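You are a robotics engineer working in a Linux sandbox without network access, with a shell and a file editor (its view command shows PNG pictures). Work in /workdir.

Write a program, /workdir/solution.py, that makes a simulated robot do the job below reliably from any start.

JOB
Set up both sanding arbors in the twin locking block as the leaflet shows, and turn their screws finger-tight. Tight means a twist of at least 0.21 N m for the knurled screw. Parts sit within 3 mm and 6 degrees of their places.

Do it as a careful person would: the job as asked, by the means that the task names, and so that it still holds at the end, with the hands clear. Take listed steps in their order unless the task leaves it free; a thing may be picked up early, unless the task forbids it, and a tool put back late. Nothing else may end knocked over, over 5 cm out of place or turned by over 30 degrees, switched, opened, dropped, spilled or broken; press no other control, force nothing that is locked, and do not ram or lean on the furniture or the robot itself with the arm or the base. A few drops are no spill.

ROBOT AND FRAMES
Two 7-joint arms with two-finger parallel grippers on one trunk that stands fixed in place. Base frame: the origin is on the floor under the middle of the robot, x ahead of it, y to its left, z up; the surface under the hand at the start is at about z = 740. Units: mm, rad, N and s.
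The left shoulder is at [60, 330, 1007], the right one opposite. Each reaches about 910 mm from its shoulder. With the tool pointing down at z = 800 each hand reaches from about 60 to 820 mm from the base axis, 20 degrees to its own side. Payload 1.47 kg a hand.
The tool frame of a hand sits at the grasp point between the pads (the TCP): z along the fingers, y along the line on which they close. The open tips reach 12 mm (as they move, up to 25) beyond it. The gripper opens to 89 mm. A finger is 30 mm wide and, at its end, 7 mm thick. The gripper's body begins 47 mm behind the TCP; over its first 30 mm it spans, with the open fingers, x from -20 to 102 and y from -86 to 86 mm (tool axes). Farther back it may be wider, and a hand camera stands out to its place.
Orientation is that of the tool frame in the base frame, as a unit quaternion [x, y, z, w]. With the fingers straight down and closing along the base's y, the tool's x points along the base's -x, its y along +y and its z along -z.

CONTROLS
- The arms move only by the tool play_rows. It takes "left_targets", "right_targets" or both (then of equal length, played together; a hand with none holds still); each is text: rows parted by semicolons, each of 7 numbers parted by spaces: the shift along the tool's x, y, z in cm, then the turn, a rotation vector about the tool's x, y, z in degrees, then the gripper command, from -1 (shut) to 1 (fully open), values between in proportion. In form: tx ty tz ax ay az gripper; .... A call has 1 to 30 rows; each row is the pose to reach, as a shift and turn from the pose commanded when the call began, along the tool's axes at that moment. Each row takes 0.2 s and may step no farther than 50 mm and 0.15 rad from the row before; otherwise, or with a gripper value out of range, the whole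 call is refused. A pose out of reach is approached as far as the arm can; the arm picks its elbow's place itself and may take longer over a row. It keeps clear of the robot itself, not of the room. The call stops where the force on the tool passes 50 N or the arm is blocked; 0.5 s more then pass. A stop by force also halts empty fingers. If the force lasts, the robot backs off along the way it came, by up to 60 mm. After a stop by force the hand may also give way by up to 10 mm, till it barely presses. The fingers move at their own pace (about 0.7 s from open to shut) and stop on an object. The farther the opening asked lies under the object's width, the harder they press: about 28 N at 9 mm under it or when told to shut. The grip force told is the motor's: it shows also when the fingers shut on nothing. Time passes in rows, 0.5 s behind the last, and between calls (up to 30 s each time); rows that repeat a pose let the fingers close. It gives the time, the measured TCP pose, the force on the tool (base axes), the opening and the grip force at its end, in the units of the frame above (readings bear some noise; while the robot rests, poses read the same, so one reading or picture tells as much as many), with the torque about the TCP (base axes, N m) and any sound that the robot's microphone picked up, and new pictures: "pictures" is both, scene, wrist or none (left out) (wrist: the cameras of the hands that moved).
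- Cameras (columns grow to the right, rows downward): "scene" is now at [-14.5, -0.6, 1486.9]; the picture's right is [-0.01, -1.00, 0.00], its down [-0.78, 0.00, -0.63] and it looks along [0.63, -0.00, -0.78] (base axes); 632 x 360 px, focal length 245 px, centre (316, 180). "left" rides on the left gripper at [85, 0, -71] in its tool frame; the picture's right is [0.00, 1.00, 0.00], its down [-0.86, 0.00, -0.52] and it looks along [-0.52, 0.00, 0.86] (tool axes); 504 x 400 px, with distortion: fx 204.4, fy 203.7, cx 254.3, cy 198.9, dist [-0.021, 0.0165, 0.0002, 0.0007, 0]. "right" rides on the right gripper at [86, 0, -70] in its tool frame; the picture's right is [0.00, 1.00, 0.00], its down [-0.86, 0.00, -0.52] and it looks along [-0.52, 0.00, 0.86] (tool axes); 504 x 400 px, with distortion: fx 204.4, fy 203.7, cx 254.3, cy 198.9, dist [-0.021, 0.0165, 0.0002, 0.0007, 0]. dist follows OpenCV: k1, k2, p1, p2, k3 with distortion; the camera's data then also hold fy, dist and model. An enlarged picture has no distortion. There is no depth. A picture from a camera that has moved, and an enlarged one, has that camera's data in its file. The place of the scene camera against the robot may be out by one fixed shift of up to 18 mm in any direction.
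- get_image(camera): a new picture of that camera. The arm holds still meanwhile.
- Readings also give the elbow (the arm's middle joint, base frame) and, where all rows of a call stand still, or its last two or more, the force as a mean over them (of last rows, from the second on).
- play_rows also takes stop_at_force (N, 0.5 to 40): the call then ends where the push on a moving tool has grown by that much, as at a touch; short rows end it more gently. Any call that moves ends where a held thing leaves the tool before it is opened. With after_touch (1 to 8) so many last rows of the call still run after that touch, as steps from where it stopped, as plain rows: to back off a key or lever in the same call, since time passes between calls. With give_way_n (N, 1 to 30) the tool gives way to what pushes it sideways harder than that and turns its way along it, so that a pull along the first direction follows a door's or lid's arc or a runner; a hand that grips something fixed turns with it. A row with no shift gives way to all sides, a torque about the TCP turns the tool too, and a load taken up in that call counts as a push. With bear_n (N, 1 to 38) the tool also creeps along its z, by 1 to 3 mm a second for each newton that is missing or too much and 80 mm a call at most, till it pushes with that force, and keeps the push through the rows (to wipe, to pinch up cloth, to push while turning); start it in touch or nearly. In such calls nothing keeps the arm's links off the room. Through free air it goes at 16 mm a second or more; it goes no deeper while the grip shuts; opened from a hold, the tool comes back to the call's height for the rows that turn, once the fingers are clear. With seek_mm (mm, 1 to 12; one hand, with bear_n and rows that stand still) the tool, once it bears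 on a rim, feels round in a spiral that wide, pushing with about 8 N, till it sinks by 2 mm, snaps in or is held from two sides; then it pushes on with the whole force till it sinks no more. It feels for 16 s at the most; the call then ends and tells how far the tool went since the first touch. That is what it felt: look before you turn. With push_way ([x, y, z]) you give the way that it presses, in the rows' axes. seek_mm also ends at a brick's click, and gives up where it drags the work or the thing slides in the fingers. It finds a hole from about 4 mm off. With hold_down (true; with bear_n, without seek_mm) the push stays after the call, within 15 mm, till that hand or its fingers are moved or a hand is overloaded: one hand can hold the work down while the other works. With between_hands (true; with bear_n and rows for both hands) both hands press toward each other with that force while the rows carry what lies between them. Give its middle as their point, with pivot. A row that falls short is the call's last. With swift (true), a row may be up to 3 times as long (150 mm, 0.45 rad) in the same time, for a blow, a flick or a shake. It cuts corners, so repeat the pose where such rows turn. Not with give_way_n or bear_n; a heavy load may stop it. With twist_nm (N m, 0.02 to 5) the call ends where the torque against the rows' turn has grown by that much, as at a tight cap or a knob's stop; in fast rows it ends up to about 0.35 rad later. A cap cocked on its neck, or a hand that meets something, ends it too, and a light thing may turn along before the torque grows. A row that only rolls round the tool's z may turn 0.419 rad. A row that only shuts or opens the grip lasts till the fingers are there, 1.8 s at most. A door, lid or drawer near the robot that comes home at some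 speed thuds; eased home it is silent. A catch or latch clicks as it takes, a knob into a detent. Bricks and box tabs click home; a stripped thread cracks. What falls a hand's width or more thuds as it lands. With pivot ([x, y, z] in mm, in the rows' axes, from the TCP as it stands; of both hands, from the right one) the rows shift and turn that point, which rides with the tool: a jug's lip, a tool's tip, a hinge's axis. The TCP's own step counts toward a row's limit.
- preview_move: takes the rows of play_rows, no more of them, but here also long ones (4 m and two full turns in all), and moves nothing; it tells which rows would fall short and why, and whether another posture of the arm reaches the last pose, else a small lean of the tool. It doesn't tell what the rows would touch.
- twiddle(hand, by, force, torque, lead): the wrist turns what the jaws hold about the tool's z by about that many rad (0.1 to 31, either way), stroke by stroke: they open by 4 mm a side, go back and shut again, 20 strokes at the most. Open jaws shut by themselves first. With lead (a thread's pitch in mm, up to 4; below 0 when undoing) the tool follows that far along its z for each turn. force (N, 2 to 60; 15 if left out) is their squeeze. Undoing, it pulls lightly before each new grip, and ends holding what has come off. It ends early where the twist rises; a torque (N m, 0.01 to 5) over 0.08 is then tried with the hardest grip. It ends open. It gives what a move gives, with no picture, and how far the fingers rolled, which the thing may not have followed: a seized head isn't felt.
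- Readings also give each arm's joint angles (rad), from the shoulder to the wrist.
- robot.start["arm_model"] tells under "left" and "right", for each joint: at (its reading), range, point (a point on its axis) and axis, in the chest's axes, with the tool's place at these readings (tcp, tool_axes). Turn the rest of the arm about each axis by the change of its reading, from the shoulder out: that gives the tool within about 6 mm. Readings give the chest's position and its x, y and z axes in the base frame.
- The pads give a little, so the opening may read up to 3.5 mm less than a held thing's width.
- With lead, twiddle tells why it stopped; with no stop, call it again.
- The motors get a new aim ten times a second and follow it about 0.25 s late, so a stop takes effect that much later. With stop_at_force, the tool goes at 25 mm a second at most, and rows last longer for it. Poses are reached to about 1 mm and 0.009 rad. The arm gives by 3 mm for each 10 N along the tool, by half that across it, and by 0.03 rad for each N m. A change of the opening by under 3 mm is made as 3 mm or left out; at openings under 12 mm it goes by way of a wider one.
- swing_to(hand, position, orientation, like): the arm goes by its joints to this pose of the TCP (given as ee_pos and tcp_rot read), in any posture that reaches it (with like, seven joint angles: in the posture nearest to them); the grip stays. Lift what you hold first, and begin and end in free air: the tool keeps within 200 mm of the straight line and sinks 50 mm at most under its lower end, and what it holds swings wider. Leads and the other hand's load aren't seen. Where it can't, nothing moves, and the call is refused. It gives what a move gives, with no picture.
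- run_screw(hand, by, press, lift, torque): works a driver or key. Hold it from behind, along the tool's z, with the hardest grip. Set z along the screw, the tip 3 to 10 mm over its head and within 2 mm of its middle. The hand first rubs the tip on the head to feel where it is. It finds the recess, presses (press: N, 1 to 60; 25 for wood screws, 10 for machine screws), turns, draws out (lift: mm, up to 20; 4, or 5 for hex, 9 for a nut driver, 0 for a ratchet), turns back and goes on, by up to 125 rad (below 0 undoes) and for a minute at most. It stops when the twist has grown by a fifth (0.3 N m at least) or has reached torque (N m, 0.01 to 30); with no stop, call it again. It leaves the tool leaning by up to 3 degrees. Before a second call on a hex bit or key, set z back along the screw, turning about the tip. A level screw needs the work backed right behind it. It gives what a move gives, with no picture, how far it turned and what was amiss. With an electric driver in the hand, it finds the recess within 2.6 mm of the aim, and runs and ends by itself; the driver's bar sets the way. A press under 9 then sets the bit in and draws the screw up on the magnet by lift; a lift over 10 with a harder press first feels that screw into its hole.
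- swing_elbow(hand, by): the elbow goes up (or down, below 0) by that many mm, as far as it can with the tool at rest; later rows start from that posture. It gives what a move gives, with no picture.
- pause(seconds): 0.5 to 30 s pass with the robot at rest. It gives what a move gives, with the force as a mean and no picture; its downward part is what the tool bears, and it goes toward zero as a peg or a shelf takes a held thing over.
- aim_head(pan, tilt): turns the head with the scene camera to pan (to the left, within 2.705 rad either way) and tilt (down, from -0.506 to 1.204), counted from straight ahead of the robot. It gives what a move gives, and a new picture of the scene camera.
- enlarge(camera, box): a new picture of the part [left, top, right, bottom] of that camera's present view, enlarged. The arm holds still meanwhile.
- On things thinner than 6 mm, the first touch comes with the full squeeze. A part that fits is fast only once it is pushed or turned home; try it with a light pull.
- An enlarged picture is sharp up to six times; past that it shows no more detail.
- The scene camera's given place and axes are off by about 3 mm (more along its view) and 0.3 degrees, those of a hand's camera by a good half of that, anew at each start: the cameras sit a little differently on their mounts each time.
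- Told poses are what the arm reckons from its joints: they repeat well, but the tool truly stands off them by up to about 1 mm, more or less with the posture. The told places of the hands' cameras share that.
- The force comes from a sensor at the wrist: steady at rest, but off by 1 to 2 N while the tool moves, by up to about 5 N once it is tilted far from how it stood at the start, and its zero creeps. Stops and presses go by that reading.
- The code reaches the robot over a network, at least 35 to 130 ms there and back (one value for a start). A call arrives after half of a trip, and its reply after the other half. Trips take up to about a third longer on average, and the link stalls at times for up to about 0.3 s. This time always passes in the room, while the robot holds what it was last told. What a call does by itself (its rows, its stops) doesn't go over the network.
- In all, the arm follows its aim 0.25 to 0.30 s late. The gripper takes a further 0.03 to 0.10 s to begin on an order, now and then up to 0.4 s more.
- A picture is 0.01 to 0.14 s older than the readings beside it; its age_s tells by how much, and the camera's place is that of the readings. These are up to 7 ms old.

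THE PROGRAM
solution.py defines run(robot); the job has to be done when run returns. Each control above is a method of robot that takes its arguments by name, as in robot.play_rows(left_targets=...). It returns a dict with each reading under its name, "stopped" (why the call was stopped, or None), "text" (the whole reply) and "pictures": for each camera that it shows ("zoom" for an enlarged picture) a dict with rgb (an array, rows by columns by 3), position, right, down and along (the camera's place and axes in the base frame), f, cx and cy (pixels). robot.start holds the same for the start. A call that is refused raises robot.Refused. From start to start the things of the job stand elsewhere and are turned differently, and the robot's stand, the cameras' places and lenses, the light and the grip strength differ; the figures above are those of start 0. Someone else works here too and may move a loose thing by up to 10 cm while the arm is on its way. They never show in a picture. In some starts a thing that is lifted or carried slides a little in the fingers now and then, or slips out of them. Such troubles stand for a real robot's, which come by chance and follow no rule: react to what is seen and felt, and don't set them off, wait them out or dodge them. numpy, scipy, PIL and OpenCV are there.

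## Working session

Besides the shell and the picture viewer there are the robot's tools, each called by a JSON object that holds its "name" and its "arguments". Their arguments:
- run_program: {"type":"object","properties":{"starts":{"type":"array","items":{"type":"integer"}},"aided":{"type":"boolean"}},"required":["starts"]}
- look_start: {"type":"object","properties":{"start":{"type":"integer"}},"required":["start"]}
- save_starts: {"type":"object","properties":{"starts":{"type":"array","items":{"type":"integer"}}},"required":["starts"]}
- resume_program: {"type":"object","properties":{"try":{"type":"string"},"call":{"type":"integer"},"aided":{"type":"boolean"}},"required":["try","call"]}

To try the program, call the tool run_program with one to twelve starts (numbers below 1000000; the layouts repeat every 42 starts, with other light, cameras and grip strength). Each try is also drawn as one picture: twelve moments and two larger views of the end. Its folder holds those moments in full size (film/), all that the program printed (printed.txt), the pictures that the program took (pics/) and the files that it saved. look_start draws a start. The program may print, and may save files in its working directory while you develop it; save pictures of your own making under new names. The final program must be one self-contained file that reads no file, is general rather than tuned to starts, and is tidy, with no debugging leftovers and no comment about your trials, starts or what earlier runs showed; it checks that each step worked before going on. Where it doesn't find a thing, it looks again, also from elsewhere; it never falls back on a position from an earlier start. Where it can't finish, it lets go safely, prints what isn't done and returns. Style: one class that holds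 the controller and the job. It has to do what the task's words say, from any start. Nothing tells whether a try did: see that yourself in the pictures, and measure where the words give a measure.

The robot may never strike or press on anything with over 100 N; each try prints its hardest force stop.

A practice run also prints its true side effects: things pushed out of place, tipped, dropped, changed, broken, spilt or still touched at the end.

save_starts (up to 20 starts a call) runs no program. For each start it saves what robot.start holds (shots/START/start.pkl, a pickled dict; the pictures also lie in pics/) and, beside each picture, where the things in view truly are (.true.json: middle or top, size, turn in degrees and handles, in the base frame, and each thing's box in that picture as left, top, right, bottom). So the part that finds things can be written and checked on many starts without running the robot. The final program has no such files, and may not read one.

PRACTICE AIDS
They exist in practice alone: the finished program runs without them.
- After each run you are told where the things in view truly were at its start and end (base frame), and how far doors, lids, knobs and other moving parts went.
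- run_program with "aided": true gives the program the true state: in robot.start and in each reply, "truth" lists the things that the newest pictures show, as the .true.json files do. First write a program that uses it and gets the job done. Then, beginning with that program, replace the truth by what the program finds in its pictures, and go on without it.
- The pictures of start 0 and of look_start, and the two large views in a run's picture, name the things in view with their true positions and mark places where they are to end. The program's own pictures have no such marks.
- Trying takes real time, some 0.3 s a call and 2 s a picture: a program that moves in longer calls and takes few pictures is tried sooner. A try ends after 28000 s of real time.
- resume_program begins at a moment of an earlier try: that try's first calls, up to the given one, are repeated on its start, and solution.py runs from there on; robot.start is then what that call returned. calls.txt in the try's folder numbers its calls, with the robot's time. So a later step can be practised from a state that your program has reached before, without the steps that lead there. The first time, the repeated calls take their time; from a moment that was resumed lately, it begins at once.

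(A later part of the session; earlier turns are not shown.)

```bash
cd /workdir && sed -n 1,420p dev/main.py
```

```text
"""Sets up the two sanding arbors in the twin locking block as the leaflet shows.

Lengths are in mm and angles in degrees unless a name says otherwise.
"""
from contextlib import suppress
from functools import cache

import cv2
import numpy as np
from scipy.ndimage import gaussian_filter1d, maximum_filter, uniform_filter1d
from scipy.optimize import least_squares
from scipy.spatial.transform import Rotation

TABLE = 740.0
UP = np.array([0.0, 0.0, 1.0])
DOWN = np.diag([-1.0, 1.0, -1.0])
SIDE = {"left": 1.0, "right": -1.0}
OTHER = {"left": "right", "right": "left"}

# Loose parts. rims: (radius, depth under the top) of the edges that show from above.
# band: the radii between which the top has its colour.
DRUM_RIMS = ((11.15, 0), (16.75, 0))
PARTS = {
    "red drum": dict(width=56, height=20, rims=DRUM_RIMS, band=(19, 25), colour="red"),
    "blue drum": dict(width=56, height=20, rims=DRUM_RIMS, band=(19, 25), colour="blue"),
    "green drum": dict(width=56, height=18, rims=DRUM_RIMS, band=(19, 25), colour="green"),
    "bearing": dict(width=50, height=12, rims=((11.2, 0), (21.35, 0), (24.15, 0)), band=(16, 19.5), colour="orange"),
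    "silver ring": dict(width=36, height=9, rims=((11.15, 0), (17.25, 0)), band=(12.7, 16), colour="steel"),
    "black ring": dict(width=36, height=15, rims=((11.15, 0), (17.85, 0), (17.85, 14.5)), band=(12.7, 16),
                       colour="black"),
    "washer": dict(width=34, height=10, rims=((4.45, 0), (16.2, 0)), band=(7, 14), colour="yellow"),
    "upturned washer": dict(width=34, height=10, rims=((11.3, 0), (16.4, 0)), band=(12.5, 15.5), colour="yellow"),
    "screw": dict(width=28, height=17, rims=((3.1, 0), (13.75, 0), (13.75, 12)), band=(6, 11), colour="black"),
    "upturned screw": dict(width=28, height=20, grip=8),
    "lying screw": dict(width=28, height=17.6),
}
RIMMED = [kind for kind, part in PARTS.items() if "rims" in part]
# Colours as (hue, its tolerance, least saturation) in the plane of log(red/green) and log(blue/green).
HUES = {"red": (-14, 24, 0.35), "blue": (125, 35, 0.25), "green": (-135, 35, 0.25),
        "orange": (-55, 22, 0.42), "yellow": (-80, 24, 0.55), "wood": (-48, 16, 0.17)}
# The leaflet's steps 3 to 5, in their order.
RECIPE = (("A", "black ring"), ("A", "bearing"), ("B", "silver ring"), ("B", "blue drum"),
          ("A", "silver ring"), ("A", "red drum"), ("B", "silver ring"), ("B", "green drum"),
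          ("A", "washer"), ("B", "washer"))

SOCKET_RIMS = ((16.3, 0), (20.75, 0))
SOCKET_Z = TABLE + 88
SOCKET_PITCH = 132.0
SPINDLE_RIMS = ((4.97, 0), (9.55, 0))
COLLAR_RIMS = ((18.3, 59.5),)
SPINDLE_LENGTH = 59.5
ARBOR_STAND_TOP = TABLE + 181     # top of an arbor that stands in its stand
ARBOR_SEATED_TOP = TABLE + 189    # and of one that is locked in the block
ARBOR_GRIP = 26.0                 # how far under its top an arbor is gripped
SCREW_STAND_TOP = TABLE + 43      # top of a screw that stands in its stand
SCREW_LENGTH = 37.0
# The screw as cylinders: radius, and from where to where along its axis, from the middle of its head.
SCREW_SHAPE = ((13.8, 6, -6), (8.0, -6, -11), (4.0, -11, -31))
# The ways in which a screw comes to rest: the tilt of its axis, and the height of the middle of its head.
SCREW_RESTS = {"screw": (0, 31.0), "upturned screw": (180, 6.0), "lying screw": (67, 15.2)}
SCREW_STAND_HEIGHT = 26.0
THREAD_PITCH = 1.25
TIGHT_NM = 0.27                   # the job asks for 0.21; the rest allows for the wrist sensor
FIRM_NM = 0.4                     # about the most that the fingers can pass on
SNUG_NM = 0.35                    # where twiddling ends and the slow, measured strokes begin
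RESISTING_NM = 0.15               # more than a free-running screw takes
SOFT_SQUEEZE = 5.0
# Where a part's rims seem to be in the fingers, from their true place, in the tool frame.
HELD_BIAS = np.array([0.9, 0.0, -1.0])
SQUEEZED_BIAS = np.array([-1.7, 0.0, 1.4])
TRAVEL_Z = TABLE + 270
WORK_SPACE = (600.0, 0.0)
MEETING = np.array([490.0, 0.0, TABLE + 360])
STROKE = 120.0                    # how far the wrist turns a screw with one grip
# Leans of the hand: the easy ones, either way, and those that point it outward to reach farther.
LEANS = (0.0, 12.0, -12.0, 24.0, -24.0)
OUTWARD_LEANS = (0.0, 12.0, 18.0, 24.0, 30.0, 36.0, 42.0, 48.0, 54.0, 60.0)

# The arm: shoulder to wrist when stretched, and the wrist's place behind and beside the TCP.
ARM_SPAN, WRIST_BEHIND, WRIST_BESIDE = 651.0, 247.0, 76.0


class Setback(Exception):
    """A step did not work and may be tried again."""


class Missing(Setback):
    """A thing is not where it was."""


class Slipped(Missing):
    """A thing has left the fingers."""


class Astray(Missing):
    """A part is not on the arbor where it was let go."""


class GiveUp(Exception):
    """The job cannot be carried on."""


class ArborJob:
    """Controls both arms, reads their cameras and carries out the leaflet's steps."""

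    def __init__(self, robot):
        self.robot = robot
        self.state = robot.start
        self.aim = {hand: self.pose(hand) for hand in SIDE}
        self.opening = {hand: 89.0 for hand in SIDE}
        self.held = {hand: None for hand in SIDE}
        self.roll_zero = {hand: self.state[hand + "_joint angles"][6] for hand in SIDE}
        self.shoulder = {hand: np.add(self.state["chest position"], self.state["arm_model"][hand]["point"][0])
                         for hand in SIDE}
        self.mount = {hand: self.read_mount(hand) for hand in SIDE}
        self.camera_error = {}
        self.table_colour = {}
        self.sockets = {}
        self.spindles = {hand: {} for hand in SIDE}
        self.stacks = {"A": [], "B": []}
        self.overviews = []
        self.things = []
        self.stands = {}
        self.to_do = []
        self.failed_grasps = []
        self.placed_by = None

    # ------------------------------------------------------------------ moving

    def pose(self, hand):
        return (np.array(self.state[hand + "_ee_pos"], float),
                Rotation.from_quat(self.state[hand + "_tcp_rot"]).as_matrix())

    def place_of(self, hand):
        return self.pose(hand)[0]

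    @staticmethod
    def turn(axis, degrees):
        return Rotation.from_euler(axis, degrees, degrees=True).as_matrix()

    def attitude(self, yaw, lean=0.0):
        """The tool pointing down, turned by yaw, and tipped about its closing line so that the camera rises."""
        return self.turn("z", yaw) @ DOWN @ self.turn("y", lean)

    def wrist_yaw(self, hand, place, roll=20.0):
        """The yaw at this place with the last joint rolled so far from its stop."""
        return float(np.degrees(np.arctan2(*(place - self.shoulder[hand])[1::-1]))) + SIDE[hand] * roll

    def spare_reach(self, hand, place, rot):
        """How far the arm is from being stretched in this pose."""
        out = place - self.shoulder[hand]
        beside = out - (out @ rot[:, 2]) * rot[:, 2]
        wrist = out - WRIST_BEHIND * rot[:, 2] - WRIST_BESIDE * beside / np.linalg.norm(beside)
        return ARM_SPAN - float(np.linalg.norm(wrist))

    def ceiling(self, hand, place, rot, z):
        """The highest pose over this place, up to z, that the arm reaches."""
        while z > place[2] and self.spare_reach(hand, np.array([*place[:2], z]), rot) < 8:
            z -= 3
        return np.array([*place[:2], max(z, place[2])])

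    def drawn_in(self, hand, place, rots=(DOWN,)):
        """The place, or the nearest one toward the shoulder that the hand reaches however it is turned in rots."""
        place = np.array(place, float)
        while min(self.spare_reach(hand, place, rot) for rot in rots) < 12:
            place[:2] += 0.01 * (self.shoulder[hand] - place)[:2]
        return place

    def nearer_hand(self, place):
        return min(SIDE, key=lambda hand: np.linalg.norm(place - self.shoulder[hand]))

    def least_lean(self, hand, place, yaw, spare):
        """The least outward lean with which the hand reaches this place with so much to spare."""
        return next((lean for lean in OUTWARD_LEANS
                     if self.spare_reach(hand, place, self.attitude(yaw, lean)) > spare), OUTWARD_LEANS[-1])

    def stances(self, hand, place):
        """The leans with which the hand reaches this place, least first."""
        yaws = {lean: self.wrist_yaw(hand, place, 180 if lean > 0 else 20) for lean in LEANS}
        reached = [lean for lean in LEANS if self.spare_reach(hand, place, self.attitude(yaws[lean], lean)) > 12]
        return reached or [self.least_lean(hand, place, self.wrist_yaw(hand, place, 180), 12)]

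    def yaw_of(self, hand):
        """The hand's turn about the vertical, with the full turns counted by the last joint."""
        closing = self.aim[hand][1][:, 1]
        yaw = np.degrees(np.arctan2(-closing[0], closing[1]))
        by_joint = SIDE[hand] * np.degrees(self.state[hand + "_joint angles"][6] - self.roll_zero[hand])
        return yaw + 360 * np.round((by_joint - yaw) / 360)

    @staticmethod
    def tip_length(opening):
        """How far the finger tips reach beyond the TCP at this opening."""
        return float(np.interp(opening, (22, 36, 48, 57, 66, 89), (25.3, 24.5, 23.1, 21.7, 19.8, 12.7)))

    def play(self, hand, poses, **options):
        """Plays poses given in the base frame; returns why the call stopped, or None."""
        start, start_rot = self.aim[hand]
        grip = np.clip(self.opening[hand] / 44.5 - 1, -1, 1)
        rows = []
        for place, rot in poses:
            shift = start_rot.T @ (place - start) / 10
            twist = Rotation.from_matrix(start_rot.T @ rot).as_rotvec(degrees=True)
            rows.append(" ".join(f"{value:.4f}" for value in (*shift, *twist, grip)))
        self.state = self.robot.play_rows(**{hand + "_targets": "; ".join(rows)}, **options)
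        (place, rot), (wanted, wanted_rot) = self.pose(hand), poses[-1]
        miss = Rotation.from_matrix(wanted_rot.T @ rot).as_rotvec()
        if self.state["stopped"] or np.linalg.norm(place - wanted) > 2.5 or np.linalg.norm(miss) > 0.03:
            self.aim[hand] = place, rot
        else:
            self.aim[hand] = (wanted + 0.35 * (place - wanted),
                              wanted_rot @ Rotation.from_rotvec(0.35 * miss).as_matrix())
        self.dbg_state(hand, options)  #DBG
        if self.held[hand] and not self.holds(hand):
            self.held[hand] = None
            raise Slipped("it slipped out of the fingers")
        return self.state["stopped"]

    def line_of_poses(self, hand, place, yaw, lean, step, rot):
        start, start_rot = self.aim[hand]
        swing = 0.0 if yaw is None else yaw - self.yaw_of(hand)
        end_rot = rot if yaw is None else self.attitude(yaw, lean)
        rest = Rotation.from_matrix(start_rot.T @ self.turn("z", -swing) @ end_rot).as_rotvec()
        angle = abs(np.radians(swing)) + np.linalg.norm(rest)
        count = int(np.ceil(max(np.linalg.norm(place - start) / step, angle / 0.135, 1e-3)))
        paces = np.array([0.35, 0.7] + [1.0] * (count - 1) + [0.7, 0.35]) if count > 2 else np.ones(count)
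        return [(start + share * (place - start),
                 self.turn("z", share * swing) @ start_rot @ Rotation.from_rotvec(share * rest).as_matrix())
                for share in np.cumsum(paces) / paces.sum()]

    def glide(self, hand, place, yaw=None, lean=0.0, step=40.0, rot=None, **options):
        """Goes in a straight line, turning to a yaw and lean or to the axes rot; with neither it does not turn."""
        rot = self.aim[hand][1] if rot is None else rot
        for _ in range(5):
            poses = self.line_of_poses(hand, np.asarray(place, float), yaw, lean, step, rot)
            stopped = self.play(hand, poses if len(poses) <= 30 else poses[:24], **options)
            if stopped or len(poses) <= 30:
                break
        return stopped

    def move(self, hand, place, yaw=None, lean=0.0, step=40.0, rot=None):
        """A move through free air, which has to arrive."""
        rot = self.aim[hand][1] if rot is None else rot
        end_rot = rot if yaw is None else self.attitude(yaw, lean)
        for _ in range(3):
            stopped = self.glide(hand, place, yaw, lean, step, rot)
            if stopped and "force" in stopped:
                break
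            miss = Rotation.from_matrix(end_rot.T @ self.pose(hand)[1]).magnitude()
            if miss < 0.05 and np.linalg.norm(self.place_of(hand) - place) < 3:
                return
        raise Setback(f"the {hand} hand did not get where it was sent")

    def stay(self, hand, rows=1, **options):
        return self.play(hand, [self.aim[hand]] * rows, **options)

    def lower(self, hand, z, force, step=5.0):
        """Goes straight down to z or to a touch; returns how far above z it ended."""
        self.glide(hand, [*self.aim[hand][0][:2], z], step=step, stop_at_force=force)
        return self.place_of(hand)[2] - z

    def descend(self, hand, place, step=5.0):
        """Goes straight down to the height of a place where the hand should meet nothing."""
        if self.lower(hand, place[2], 7, step) > 2.5:
            raise Missing("the hand met something on the way down")

    def press(self, hand, force, **options):
        """Bears straight down, however the hand leans."""
        self.stay(hand, 3, bear_n=force, push_way=(self.aim[hand][1].T @ -UP).round(4).tolist(), **options)

    def swivel(self, hand, axis, degrees):
        """Turns the hand about the upright axis through this point."""
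        place, rot = self.aim[hand]
        rows = min(int(abs(degrees) / 4) + 1, 20)
        turns = [self.turn("z", degrees * (row + 1) / rows) for row in range(rows)]
        self.play(hand, [(axis + turn @ (place - axis), turn @ rot) for turn in turns])

    def rise(self, hand, z, step=30.0):
        goal = self.ceiling(hand, *self.aim[hand], z)
        if self.place_of(hand)[2] < goal[2] - 2:
            self.move(hand, goal, step=step)

    def travel(self, hand, place, yaw=None, lean=0.0, over=TRAVEL_Z):
        """Goes up, across and down; the other hand leaves the bench first."""
        other = OTHER[hand]
        yaw = self.wrist_yaw(hand, place) if yaw is None else yaw
        if SIDE[hand] * (place[1] - self.place_of(other)[1]) < 360 or SIDE[hand] * place[1] < 150:
            self.park(other)
        if np.linalg.norm(self.place_of(hand)[:2] - place[:2]) > 45 or abs(self.yaw_of(hand) - yaw) > 10:
            self.rise(hand, over)
            start, rot = self.aim[hand]
            if start[2] < over - 20:
                self.log("CORNER", start, over)  #DBG
                self.move(hand, self.drawn_in(hand, [*start[:2], over], [rot]))
            self.cross(hand, self.ceiling(hand, place, self.attitude(yaw, lean), over), yaw, lean)
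        self.move(hand, place, yaw, lean)

    def cross(self, hand, place, yaw, lean):
        """A move above the things on the bench; a turn that would overstretch the arm is made nearer the shoulder."""
        poses = self.line_of_poses(hand, place, yaw, lean, 40.0, None)
        if min(self.spare_reach(hand, *pose) for pose in poses) < 2:
            corner = self.drawn_in(hand, self.aim[hand][0], [rot for _, rot in poses])
            self.log("DETOUR", corner)  #DBG
            self.move(hand, corner)
            self.move(hand, corner, yaw, lean)
        self.move(hand, place, yaw, lean)

    def park(self, hand):
        rest = np.array([360.0, 400.0 * SIDE[hand], TRAVEL_Z + 70])
        if np.linalg.norm(self.place_of(hand) - rest) > 20:
            self.rise(hand, TRAVEL_Z)
            self.cross(hand, rest, self.wrist_yaw(hand, rest), 0.0)

    def is_tangled(self, hand, limit):
        """Whether the first joint has strayed from the way that the arm points, toward its stop."""
        pointing = -SIDE[hand] * np.radians(self.wrist_yaw(hand, self.place_of(hand), 0))
        return abs(self.state[hand + "_joint angles"][0] - pointing) > limit

    def untangle(self, hand):
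        """Away from the bench, swings the arm into its plain posture."""
        self.park(hand)
        place, rot = self.pose(hand)
        angles = self.state[hand + "_joint angles"]
        plain = [-SIDE[hand] * np.radians(self.wrist_yaw(hand, place, 0)), -0.4, 0.0, 2.2, 0.0, 1.4, angles[6]]
        with suppress(self.robot.Refused):
            self.state = self.robot.swing_to(hand=hand, position=place.tolist(), like=np.array(plain).tolist(),
                                             orientation=Rotation.from_matrix(rot).as_quat().tolist())
        self.aim[hand] = self.pose(hand)
        self.log("UNTANGLE", hand, angles, self.state[hand + "_joint angles"])  #DBG

    def set_fingers(self, hand, opening):
        self.held[hand] = None
        self.opening[hand] = opening
        self.stay(hand, 2)

    def grasp(self, hand, width, yaw, lean, soft=False):
        """Shuts the fingers and checks that a thing of this width is between them; a soft one is held lightly."""
        opening = self.opening[hand]
        self.set_fingers(hand, width - SOFT_SQUEEZE if soft else 0.0)
        self.log("grasp", width, self.state[hand + "_grip_width"], self.state[hand + "_gripper_force"])  #DBG
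        self.held[hand] = dict(width=width, place=self.place_of(hand), yaw=yaw, lean=lean, opening=opening)
        if not self.holds(hand) or self.state[hand + "_grip_width"] > width + 2:
            self.set_fingers(hand, opening)
            raise Missing("the fingers did not close on it")

    def holds(self, hand):
        return (self.state[hand + "_grip_width"] > 0.9 * self.held[hand]["width"] - 4
                and self.state[hand + "_gripper_force"] > 0.8)

    def put_back(self, hand):
        """Sets what the hand holds down where it was taken from."""
        origin = self.held[hand]
        try:
            self.rise(hand, TRAVEL_Z, step=10)
            above = self.ceiling(hand, origin["place"], self.attitude(origin["yaw"], origin["lean"]), TRAVEL_Z)
            self.travel(hand, above, origin["yaw"], origin["lean"])
            for seek in (5, 10):
                if self.lower(hand, origin["place"][2] - 3, 9) > 8:
                    self.press(hand, 6, seek_mm=seek)
        except Setback:
            self.lower(hand, TABLE + 27, 9)
        self.set_fingers(hand, origin["opening"])

    # ----------------------------------------------------------------- cameras

    def read_mount(self, hand):
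        """The hand camera's place and axes in the tool frame."""
        picture = self.robot.start["pictures"][hand]
        place, rot = self.pose(hand)
        axes = np.array([picture["right"], picture["down"], picture["along"]], float)
        return dict(place=rot.T @ (np.array(picture["position"]) - place), axes=axes @ rot,
                    f=picture["f"], cx=picture["cx"], cy=picture["cy"], size=picture["rgb"].shape[1::-1])

    def picture(self, hand, point, span):
        """An enlarged picture from a hand's camera that shows about span mm round the point."""
        mount, (place, rot) = self.mount[hand], self.pose(hand)
        ray = mount["axes"] @ (rot.T @ (np.asarray(point) - place) - mount["place"])
        middle = np.array([mount["cx"], mount["cy"]]) + mount["f"] * ray[:2] / ray[2]
        size = np.array(mount["size"], float)
        half = size / 2 * np.clip(span * mount["f"] / ray[2] / size[1], 1 / 6, 0.9)
        middle = np.clip(middle, half, size - half)
        box = [int(round(value)) for value in (*(middle - half), *(middle + half))]
        taken = self.robot.enlarge(camera=hand, box=box)["pictures"]["zoom"]
        self.dbg_pic(hand, taken)  #DBG
        return self.make_view(hand, taken)

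    def make_view(self, hand, taken):
        mount = self.mount[hand]
        axes = np.array([taken["right"], taken["down"], taken["along"]], float)
        rot = axes.T @ mount["axes"]
        error = self.camera_error.get(hand, np.zeros(6))
        rgb = np.asarray(taken["rgb"], np.float32)
        return dict(hand=hand, rgb=rgb, tone=cv2.GaussianBlur(np.log(rgb + 25), (0, 0), 0.7), rot=rot,
                    tcp=np.array(taken["position"]) - rot @ mount["place"],
                    eye=np.array(taken["position"]) + rot @ error[:3],
                    axes=axes @ Rotation.from_rotvec(rot @ error[3:]).as_matrix().T,
                    f=taken["f"], centre=np.array([taken["cx"], taken["cy"]]) - 0.5)

    @staticmethod
    def project(view, points):
        rays = (np.asarray(points) - view["eye"]) @ view["axes"].T
        return (view["centre"] + view["f"] * rays[..., :2] / np.maximum(rays[..., 2:], 1.0)).astype(np.float32)

    def sample(self, view, points, layer="tone"):
        """Picture values at a two-dimensional array of points, and which of these are in view."""
        pixels = self.project(view, points)
        inside = ((pixels >= 2) & (pixels <= np.array(view["rgb"].shape[1::-1]) - 3)).all(-1)
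        return cv2.remap(view[layer], pixels, None, cv2.INTER_LINEAR, borderMode=cv2.BORDER_REPLICATE), inside

    @staticmethod
    def pixel_size(view, point):
        return float((np.asarray(point) - view["eye"]) @ view["axes"][2] / view["f"])

    @staticmethod
    def rings_of_points(centre, radii, count=36, rot=np.eye(3)):
        angles = np.arange(count) * 2 * np.pi / count
        spokes = np.stack([np.cos(angles), np.sin(angles), np.zeros(count)], 1) @ rot.T
        return np.asarray(centre) + spokes[:, None] * np.asarray(radii, float)[:, None]

    @staticmethod
    def level_grid(half, cell):
```

```bash
cd /workdir && sed -n 420,800p dev/main.py
```

```text
    def level_grid(half, cell):
        steps = [np.arange(-count, count + 1) * cell for count in np.ceil(np.full(2, half) / cell).astype(int)]
        return np.stack([*np.meshgrid(*steps, indexing="ij"), np.zeros((len(steps[0]), len(steps[1])))], -1)

    @staticmethod
    def at_height(view, points, z):
        """Where the lines of sight to these points pass this height."""
        rays = points - view["eye"]
        return view["eye"] + rays * (z - view["eye"][2]) / rays[..., 2:]

    def dark_field(self, view, points):
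        """1 where the picture shows black steel at these points, and 0 elsewhere."""
        colours, inside = self.sample(view, points, "rgb")
        light, red, blue = np.moveaxis(self.tints(view, cv2.GaussianBlur(colours, (0, 0), 0.7)), -1, 0)
        return (inside & ((light < -0.75) | (light < -0.2) & (np.hypot(red, blue) < 0.18))).astype(np.float32)

    def edge_field(self, view, centre, half, cell):
        """Edge directions (as doubled angles, scaled to at most 1) in a level plane."""
        grid = self.level_grid(half, cell)
        flat, inside = self.sample(view, grid + centre)
        flat = cv2.GaussianBlur(flat, (0, 0), 0.8)
        gx, gy = cv2.Sobel(flat, cv2.CV_32F, 0, 1), cv2.Sobel(flat, cv2.CV_32F, 1, 0)
        xx, yy, xy = (gx * gx).sum(-1), (gy * gy).sum(-1), (gx * gy).sum(-1)
        floor = 4 * np.median((xx + yy)[inside]) + 0.002 if inside.any() else 1.0
        scale = inside / (xx + yy + floor)
        return ((xx - yy) * scale).astype(np.float32), (2 * xy * scale).astype(np.float32), grid[..., :2]

    def match_rims(self, view, centre, reach, rims, least):
        """Places within reach of centre where level circles fit the edges: (score, place), best first."""
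        centre = np.asarray(centre, float)
        cell = max(self.pixel_size(view, centre), 0.3) if np.max(reach) < 60 else 0.8
        border = max(radius for radius, _ in rims) + 2 * cell
        total = 0.0
        for depth in {depth for _, depth in rims}:
            along, across, grid = self.edge_field(view, centre - depth * UP, np.full(2, border) + reach, cell)
            span = np.arange(-int(border / cell), int(border / cell) + 1) * cell
            x, y = np.meshgrid(span, span, indexing="ij")
            bands = [np.exp(-((np.hypot(x, y) - radius) / cell) ** 2) for radius, d in rims if d == depth]
            weight, angle = sum(band / band.sum() for band in bands) / len(rims), 2 * np.arctan2(y, x)
            total = total + (cv2.filter2D(along, -1, (weight * np.cos(angle)).astype(np.float32))
                             + cv2.filter2D(across, -1, (weight * np.sin(angle)).astype(np.float32)))
        peaks = (total == maximum_filter(total, 2 * int(4 / cell) + 1)) & (total > least)
        peaks &= (np.abs(grid) <= reach).all(-1)
        found = [(float(score), centre + [*offset, 0.0]) for score, offset in zip(total[peaks], grid[peaks])]
        return sorted(found, key=lambda match: -match[0])

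    def rim_points(self, view, centre, rot, rims, reach):
        """The strongest edge near each rim, sector by sector: rows of (x, y, z, radius, depth, weight)."""
        pixel = self.pixel_size(view, centre)
        step = pixel / 4
        margin, count = 14, int(reach / step) + 1
        offsets = np.arange(-count - margin, count + margin + 1) * step
        rows = []
        for radius, depth in rims:
            middle = centre - depth * rot[:, 2]
            values, inside = self.sample(view, self.rings_of_points(middle, radius + offsets, 240, rot))
            values = uniform_filter1d(values, 5, axis=0, mode="wrap")[::5]
            slope = np.linalg.norm(gaussian_filter1d(values, 4.0, axis=1, order=1), axis=2) * 4
            slope = slope[:, margin:-margin]
            spokes = self.rings_of_points(np.zeros(3), [1.0], 240, rot)[::5, 0]
            for spoke, profile, seen in zip(spokes, slope, inside[::5].all(1)):
                peak = int(np.argmax(profile))
                if seen and 0 < peak < 2 * count:
                    before, top, after = profile[peak - 1:peak + 2]
                    shift = peak - count + 0.5 * (before - after) / min(before - 2 * top + after, -1e-9)
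                    rows.append([*(middle + (radius + shift * step) * spoke), radius, depth, min(top / 0.05, 1.0)])
        return np.array(rows).reshape(-1, 6)

    def fit_rims(self, view, centre, rims, z_doubt=0.0, tilt_doubt=0.0, rot=np.eye(3)):
        """Refines a round thing's pose from its rims; returns its top's middle, axis and the share that fits."""
        centre = np.asarray(centre, float)
        pixel = self.pixel_size(view, centre)
        doubts = np.maximum([z_doubt, np.radians(tilt_doubt)], 1e-4)

        def pose_of(values):
            return centre + values[:3], Rotation.from_rotvec(values[3] * view["rot"][:, 1]).as_matrix() @ rot

        def gaps(values, points):
            top, frame = pose_of(values)
            middles = top - points[:, 4:5] * frame[:, 2]
            rays = points[:, :3] - view["eye"]
            lengths = (middles - view["eye"]) @ frame[:, 2] / (rays @ frame[:, 2])
            return np.linalg.norm(view["eye"] + rays * lengths[:, None] - middles, axis=1) - points[:, 3]

        def residuals(values, points, scale):
            scaled = gaps(values, points) / scale
            return np.r_[points[:, 5] * np.sign(scaled) * np.sqrt(np.log1p(scaled ** 2)), values[2:] / doubts]

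        values = np.zeros(4)
        for reach, scale in ((0.6 + 2 * pixel, 2 * pixel), (0.3 + 1.5 * pixel, pixel), (0.2 + 1.5 * pixel, pixel / 2)):
            points = self.rim_points(view, *pose_of(values), rims, reach)
            if len(points) < 12:
                return centre, rot[:, 2], 0.0
            values = least_squares(residuals, values, args=(points, scale), x_scale=[1, 1, 1, 0.05]).x
        share = points[np.abs(gaps(values, points)) < 0.1 + pixel / 2, 5].sum() / (48 * len(rims))
        top, frame = pose_of(values)
        return top, frame[:, 2], float(share)

    def locate(self, view, centre, reach, rims, z_doubt=0.0, tilt_doubt=0.0, least=0.2):
        """The best fit of these rims near centre as (middle of the top, axis, share), or None."""
        centre = np.asarray(centre, float)
        sight = (centre - view["eye"]) / (centre - view["eye"])[2]
        levels = np.arange(-int(z_doubt), int(z_doubt) + 1) * 2.0
        matches = [match for level in levels
                   for match in self.match_rims(view, centre + level * sight, reach, rims, 0.12)[:2]]
        matches.sort(key=lambda match: -match[0])
        fits = [self.fit_rims(view, place, rims, z_doubt, tilt_doubt) for _, place in matches[:3]]
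        best = max(fits, key=lambda fit: fit[2], default=None)
        self.log("locate", centre, "->", best, [round(m[0], 2) for m in matches[:3]])  #DBG
        return best if best and best[2] >= least else None

    def locate_over(self, view, foot, heights, rims):
        """The middle of the top of a round thing that stands at one of these heights over the foot, or None."""
        matches = [match for height in heights for match in self.match_rims(view, foot + height * UP, 4, rims, 0.35)]
        if not matches:
            return None
        top, _, share = self.fit_rims(view, max(matches, key=lambda match: match[0])[1], rims, z_doubt=3.0)
        self.log("locate_over", top - foot, share, max(m[0] for m in matches))  #DBG
        return top if share > 0.3 else None

    def tints(self, view, colours):
        """Colours as logarithms: brightness against the table's, red over green and blue over green against steel's."""
        red, green, blue = np.moveaxis(np.log((colours + 5) / (self.table_colour[view["hand"]] + 5)), -1, 0)
        return np.stack([(red + green + blue) / 3, red - green + 0.19, blue - green - 0.2], -1)

    def band_tints(self, view, centre, band):
        """The mean tints on the spokes of a circular band; NaN where a spoke is out of view."""
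        colours, inside = self.sample(view, self.rings_of_points(centre, np.linspace(*band, 5), 24), "rgb")
        return np.where(inside.all(1)[:, None], self.tints(view, colours.mean(1)), np.nan)

    @staticmethod
    def has_colour(tints, colour):
        light, red, blue = np.moveaxis(tints, -1, 0)
        if colour == "black":
            return (light < 0) & (np.hypot(red, blue) < 0.16) | (light < -0.4) & (red < 0.22) & (blue > -0.22)
        if colour == "steel":
            return (light > 0) & (np.hypot(red, blue) < 0.16)
        hue, tolerance, least = HUES[colour]
        off_hue = (np.degrees(np.arctan2(blue, red)) - hue + 180) % 360 - 180
        return (np.abs(off_hue) < tolerance) & (np.hypot(red, blue) > least) & (light > -0.9)

    def colour_share(self, view, centre, band, colour):
        """The share of a circular band that has this colour."""
        return float(np.mean(self.has_colour(self.band_tints(view, centre, band), colour)))

    def looks_like(self, view, top, kind):
        return self.colour_share(view, top, PARTS[kind]["band"], PARTS[kind]["colour"])

    # ----------------------------------------------------------- finding things

    def block_middle(self):
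        return (self.sockets["A"] + self.sockets["B"]) / 2

    def in_block_frame(self, points):
        """Points as (away from the robot, from socket B toward A, z), from the middle of the block."""
        across = (self.sockets["A"] - self.sockets["B"])[:2]
        across = across / np.linalg.norm(across)
        flat = np.asarray(points)[..., :2] - self.block_middle()[:2]
        return np.stack([flat @ [across[1], -across[0]], flat @ across, np.asarray(points)[..., 2]], -1)

    def block_yaw(self):
        across = self.sockets["A"] - self.sockets["B"]
        return float(np.degrees(np.arctan2(-across[0], across[1])))

    def is_hidden(self, eye, point, margin=0.0):
        """Whether a fixture lies between the camera and the point."""
        sight = point + np.linspace(0.02, 0.9, 90)[:, None] * (eye - point)
        return bool(self.fixture_distance(sight).min() < margin)

    def sees(self, hand, point):
        place, rot = self.pose(hand)
        return not self.is_hidden(place + rot @ self.mount[hand]["place"], point, 12)

    def find_sockets(self, view, centre, reach):
        matches = self.match_rims(view, [*centre[:2], SOCKET_Z], reach, SOCKET_RIMS, 0.25)
        places = [place for _, place in matches if self.colour_share(view, place + 8 * UP, (29, 36), "yellow") > 0.8
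                  and self.colour_share(view, place, (2, 12), "yellow") < 0.5]
        for left in places:
            for right in places:
                if left[1] - right[1] > 90 and abs(np.linalg.norm(left - right) - SOCKET_PITCH) < 6:
                    return {name: self.fit_rims(view, place, SOCKET_RIMS)[0]
                            for name, place in (("A", left), ("B", right))}
        return None

    def find_arbors(self, view, centre, reach):
        found = []
        for score, place in self.match_rims(view, [*centre[:2], ARBOR_STAND_TOP], reach, SPINDLE_RIMS, 0.4)[:12]:
            face, hole = self.band_tints(view, place, (6.3, 8.2)), self.band_tints(view, place, (0.5, 3))
            collar = self.band_tints(view, place - SPINDLE_LENGTH * UP, (13, 17))
            if (np.mean(self.has_colour(face, "steel")) > 0.7 and np.mean(face[:, 0] - hole[:, 0]) > 0.3
                    and np.mean(np.hypot(*collar.T[1:]) < 0.15) > 0.65
                    and self.match_rims(view, place, 2.5, COLLAR_RIMS, 0.25)):
                found.append(dict(kind="arbor", top=place, score=score))
        return found

    def lies_open(self, view, place):
        """Whether this is a place on the bench, beside the block, that neither a fixture nor an open finger hides."""
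        away, across, _ = self.in_block_frame(place)
        beside, along, _ = view["rot"].T @ (self.at_height(view, place, view["tcp"][2] - 12) - view["tcp"])
        return (-222 < away < 260 and abs(across) < 480 and (abs(away) > 52 or abs(across) > 139)
                and (beside > 22 or abs(along) < 35) and not self.is_hidden(view["eye"], place, -2))

    def find_parts(self, view, centre, reach):
        found = []
        for kind in RIMMED:
            part = PARTS[kind]
            z = SCREW_STAND_TOP if kind == "screw" else TABLE + part["height"]
            radius = part["width"] / 2
            for score, place in self.match_rims(view, [*centre[:2], z], reach, part["rims"], 0.33)[:40]:
                if self.looks_like(view, place, kind) < 0.8 or not self.lies_open(view, place):
                    continue
                if self.colour_share(view, place, (radius + 3, radius + 5), part["colour"]) > 0.65:
                    continue
                if kind == "screw" and self.colour_share(view, place, (1, 5), "black") < 0.6:
                    continue
                found.append(dict(kind=kind, top=place, score=score))
        kept = []
        for thing in sorted(found, key=lambda t: -t["score"] - 0.15 * (PARTS[t["kind"]]["width"] > 45)):
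            if not any(self.covers(view, other, thing["top"]) for other in kept):
                kept.append(thing)
        return kept

    def find_fallen_screws(self, view, centre, reach, others):
        """Screws, however they lie, by their dark outlines on wood; away from the other things."""
        grid = self.level_grid(reach, 1.5) + [*centre[:2], TABLE + 20]
        dark = self.dark_field(view, grid)
        blobs = cv2.GaussianBlur(dark, (0, 0), 5) - cv2.GaussianBlur(dark, (0, 0), 15)
        found = []
        for place in grid[(blobs == maximum_filter(blobs, 21)) & (blobs > 0.3)]:
            if any(self.covers(view, other, place) for other in others + found) or not self.lies_open(view, place):
                continue
            surroundings = self.band_tints(view, place, (24, 30))
            if np.isfinite(surroundings).all() and self.has_colour(surroundings, "wood").mean() > 0.4:
                found.append(self.fit_screw([view], place, 0.8))
        self.log("screws", [(t["kind"], t["top"].round().tolist(), round(t["score"], 2)) for t in found])  #DBG
        return [screw for screw in found if screw["score"] > 0.2]

    def outline_gains(self, view, head, axis, shape, cell):
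        """For shifts of a screw by up to 10 mm: the dark area that it explains, less the area that it gets wrong.
        Also returns the area of its outline."""
        half, frame = int(40 / cell), Rotation.align_vectors([axis], [UP])[0].as_matrix()
        inner = np.zeros((2 * half + 1, 2 * half + 1), np.float32)
        for radius, *ends in shape:
            rims = np.concatenate([self.rings_of_points(head + end * axis, [radius], 24, frame) for end in ends])
            flat = (self.at_height(view, rims, head[2]) - head)[..., 1::-1] / cell + half
            cv2.fillConvexPoly(inner, cv2.convexHull(np.round(16 * flat).astype(np.int32)), 1, shift=4)
        margin = cv2.dilate(inner, np.ones((2 * int(2.5 / cell) + 1,) * 2, np.uint8)) - inner
        dark = self.dark_field(view, head + self.level_grid(half * cell + 10, cell))
        gains = cv2.GaussianBlur(cv2.matchTemplate(dark, 2 * inner - margin, cv2.TM_CCORR), (0, 0), 1.0) - inner.sum()
        perspective = ((view["eye"][2] - TABLE) / (view["eye"] - head)[2]) ** 2
        return gains * perspective, inner.sum() * perspective

    def fit_screw(self, views, near, cell):
        """The pose in which a screw near this point, as the first view shows it, fits all views best."""
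        rests = [("screw", SCREW_STAND_TOP - SCREW_LENGTH, 0, SCREW_SHAPE[:2])]
        rests += [(kind, base, heading, SCREW_SHAPE)
                  for kind in SCREW_RESTS for base in (TABLE, TABLE + SCREW_STAND_HEIGHT)
                  for heading in np.arange(0, 360, 15 * cell if kind == "lying screw" else 360)]
        fits = []
        for kind, base, heading, shape in rests:
            tilt, height = SCREW_RESTS[kind]
            axis = self.turn("z", heading) @ self.turn("y", tilt) @ UP
            head = self.at_height(views[0], near, base + height)
            gains, area = map(sum, zip(*(self.outline_gains(view, head, axis, shape, cell) for view in views)))
            head[:2] += (np.unravel_index(np.argmax(gains), gains.shape) - (np.array(gains.shape) - 1) / 2) * cell
            top, axis = (head - 31 * axis, UP) if kind == "upturned screw" else (head + 6 * axis, axis)
            fits.append((gains.max(), dict(kind=kind, top=top, head=head, axis=axis, score=float(gains.max() / area))))
        self.fits = fits  #DBG
        return max(fits, key=lambda fit: fit[0])[1]

    @staticmethod
    def covers(view, thing, point):
        """Whether the line of sight to the point runs through the thing."""
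        arbor = thing["kind"] == "arbor"
        width, height = (44, 100) if arbor else (PARTS[thing["kind"]][key] for key in ("width", "height"))
        sight = (point - view["eye"]) / (point - view["eye"])[2]
        passing = point + (thing["top"][2] - np.linspace(0, height, 6) - point[2])[:, None] * sight
        return bool(np.linalg.norm(passing[:, :2] - thing["top"][:2], axis=1).min() < width / 2)

    def take_stock(self, view, centre, reach):
        """Replaces what is known about this patch of the table by what the picture shows."""
        arbors = self.find_arbors(view, centre, reach) if len(self.to_do_of("arbor")) else []
        arbors = [arbor for arbor in arbors if self.fixture_distance(arbor["top"][None])[0] > 15]
        parts = [part for part in self.find_parts(view, centre, reach)
                 if not any(self.covers(view, arbor, part["top"]) for arbor in arbors)]
        if self.to_do[0][1] == "screw":
            parts += self.find_fallen_screws(view, centre, reach, parts)
        found = arbors + parts

        def is_outdated(thing):
            if any(np.linalg.norm(thing["top"] - new["top"]) < 22 for new in found):
                return True
            return ((np.abs(thing["top"] - centre)[:2] < np.asarray(reach) - 5).all()
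                    and self.sample(view, self.rings_of_points(thing["top"], [30.0], 8))[1].all()
                    and not self.is_hidden(view["eye"], thing["top"], 15))

        self.things = [thing for thing in self.things if not is_outdated(thing)] + found
        for kind, pitch in (("arbor", 90), ("screw", 60)):
            surest = sorted(self.things, key=lambda thing: -thing["score"])
            tops = [thing["top"] for thing in surest if thing["kind"] == kind][:2]
            if len(tops) == 2 and abs(np.linalg.norm(tops[0] - tops[1]) - pitch) < 8:
                self.stands[kind] = tops
        self.log("stock", [(t["kind"], t["top"][:2].round().tolist(), round(t["score"], 2)) for t in found])  #DBG

    def to_do_of(self, kind):
        return [step for step in self.to_do if step[1] == kind]

    def overview(self, hand, x, y):
        """A picture from high above (x, y), and the patch of table that it shows."""
        self.rise(hand, TRAVEL_Z)
        self.opening[hand] = 89.0
        place = self.drawn_in(hand, [x - 25, y, TABLE + 360])
        self.travel(hand, place)
        view = self.picture(hand, [*place[:2], TABLE], 500)
        if hand not in self.table_colour:
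            patch = self.rings_of_points([x - 40, y, TABLE], np.linspace(10, 110, 40), 120)
            colours, inside = self.sample(view, patch, "rgb")
            logs = np.log(colours[inside] + 5)
            brown = (np.abs(logs[:, 0] - logs[:, 1] - 0.26) < 0.16) & (np.abs(logs[:, 2] - logs[:, 1] + 0.24) < 0.16)
            self.table_colour[hand] = np.median(colours[inside][brown if brown.mean() > 0.15 else slice(None)], 0)
        return view, np.array([x + 20, y, TABLE]), np.array([250.0, 300.0])

    def survey(self, ahead=-55.0, aside=200.0):
        """Looks over the table from either side of the block; of the work space's middle until the block is found."""
        x, y = self.block_middle()[:2] if self.sockets else WORK_SPACE
        self.overviews += [self.overview(hand, x + ahead, y + SIDE[hand] * aside) for hand in SIDE]
        for overview in self.overviews:
            self.sockets = self.sockets or self.find_sockets(*overview) or {}
        while self.sockets and self.overviews:
            self.take_stock(*self.overviews.pop(0))

    def known(self, kind):
        """The things of this kind on the table, however they lie."""
        return [thing for thing in self.things if thing["kind"].endswith(kind)]

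    def search(self, found):
        """Looks over the table from one place after another until found() holds."""
        for ahead, aside in ((-55, 200), (20, 300), (-120, 60), (20, 100), (-130, 330)):
            if found():
                return True
            self.survey(ahead, aside)
        return bool(found())

    # -------------------------------------------------------------- keeping clear

    @staticmethod
    def box_distance(points, middle, half, top):
        """Signed distance from points to an upright box that stands on the table."""
        beyond = np.concatenate([np.abs(points[:, :2] - middle) - half, points[:, 2:] - top], 1)
        return np.linalg.norm(np.maximum(beyond, 0), axis=1) + np.minimum(beyond.max(1), 0)

    @staticmethod
    def post_distance(points, middle, radius, top):
        beyond = np.stack([np.linalg.norm(points[:, :2] - middle[:2], axis=1) - radius, points[:, 2] - top], 1)
        return np.linalg.norm(np.maximum(beyond, 0), axis=1) + np.minimum(beyond.max(1), 0)

    def stand_distance(self, points, kind, half, height):
        """Distance to the stand in which the two things of this kind were seen."""
        if kind not in self.stands:
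            return np.full(len(points), np.inf)
        first, second = self.stands[kind]
        frame = self.turn("z", np.degrees(np.arctan2(*(second - first)[1::-1])))
        return self.box_distance((points - (first + second) / 2 * [1, 1, 0]) @ frame, [0, 0], half, TABLE + height)

    def fixture_distance(self, points):
        """Distance to the block, the arbors in it, their stand, and the leaflet with its shelf."""
        local = self.in_block_frame(points)
        slope = (local[:, 2] - (TABLE + 80) - (local[:, 0] - 92) * 1.373) / 1.7
        distances = [self.box_distance(local, [0, 0], [45, 132], TABLE + 10),
                     self.box_distance(local, [190, 0], [102, 218], TABLE + 80),
                     np.maximum(self.box_distance(local, [189, 0], [97, 210], TABLE + 345), slope),
                     self.stand_distance(points, "arbor", [85, 40], 80)]
        for name, across in (("A", SOCKET_PITCH / 2), ("B", -SOCKET_PITCH / 2)):
            distances.append(self.box_distance(local, [0, across], [40, 40], TABLE + 98))
            if (name, "arbor") not in self.to_do:
                distances.append(self.post_distance(local, [0, across], 28, ARBOR_SEATED_TOP + 24))
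        return np.min(distances, 0)

    def clearance(self, points, ignoring):
        distances = [self.fixture_distance(points)]
        for thing in self.things:
```

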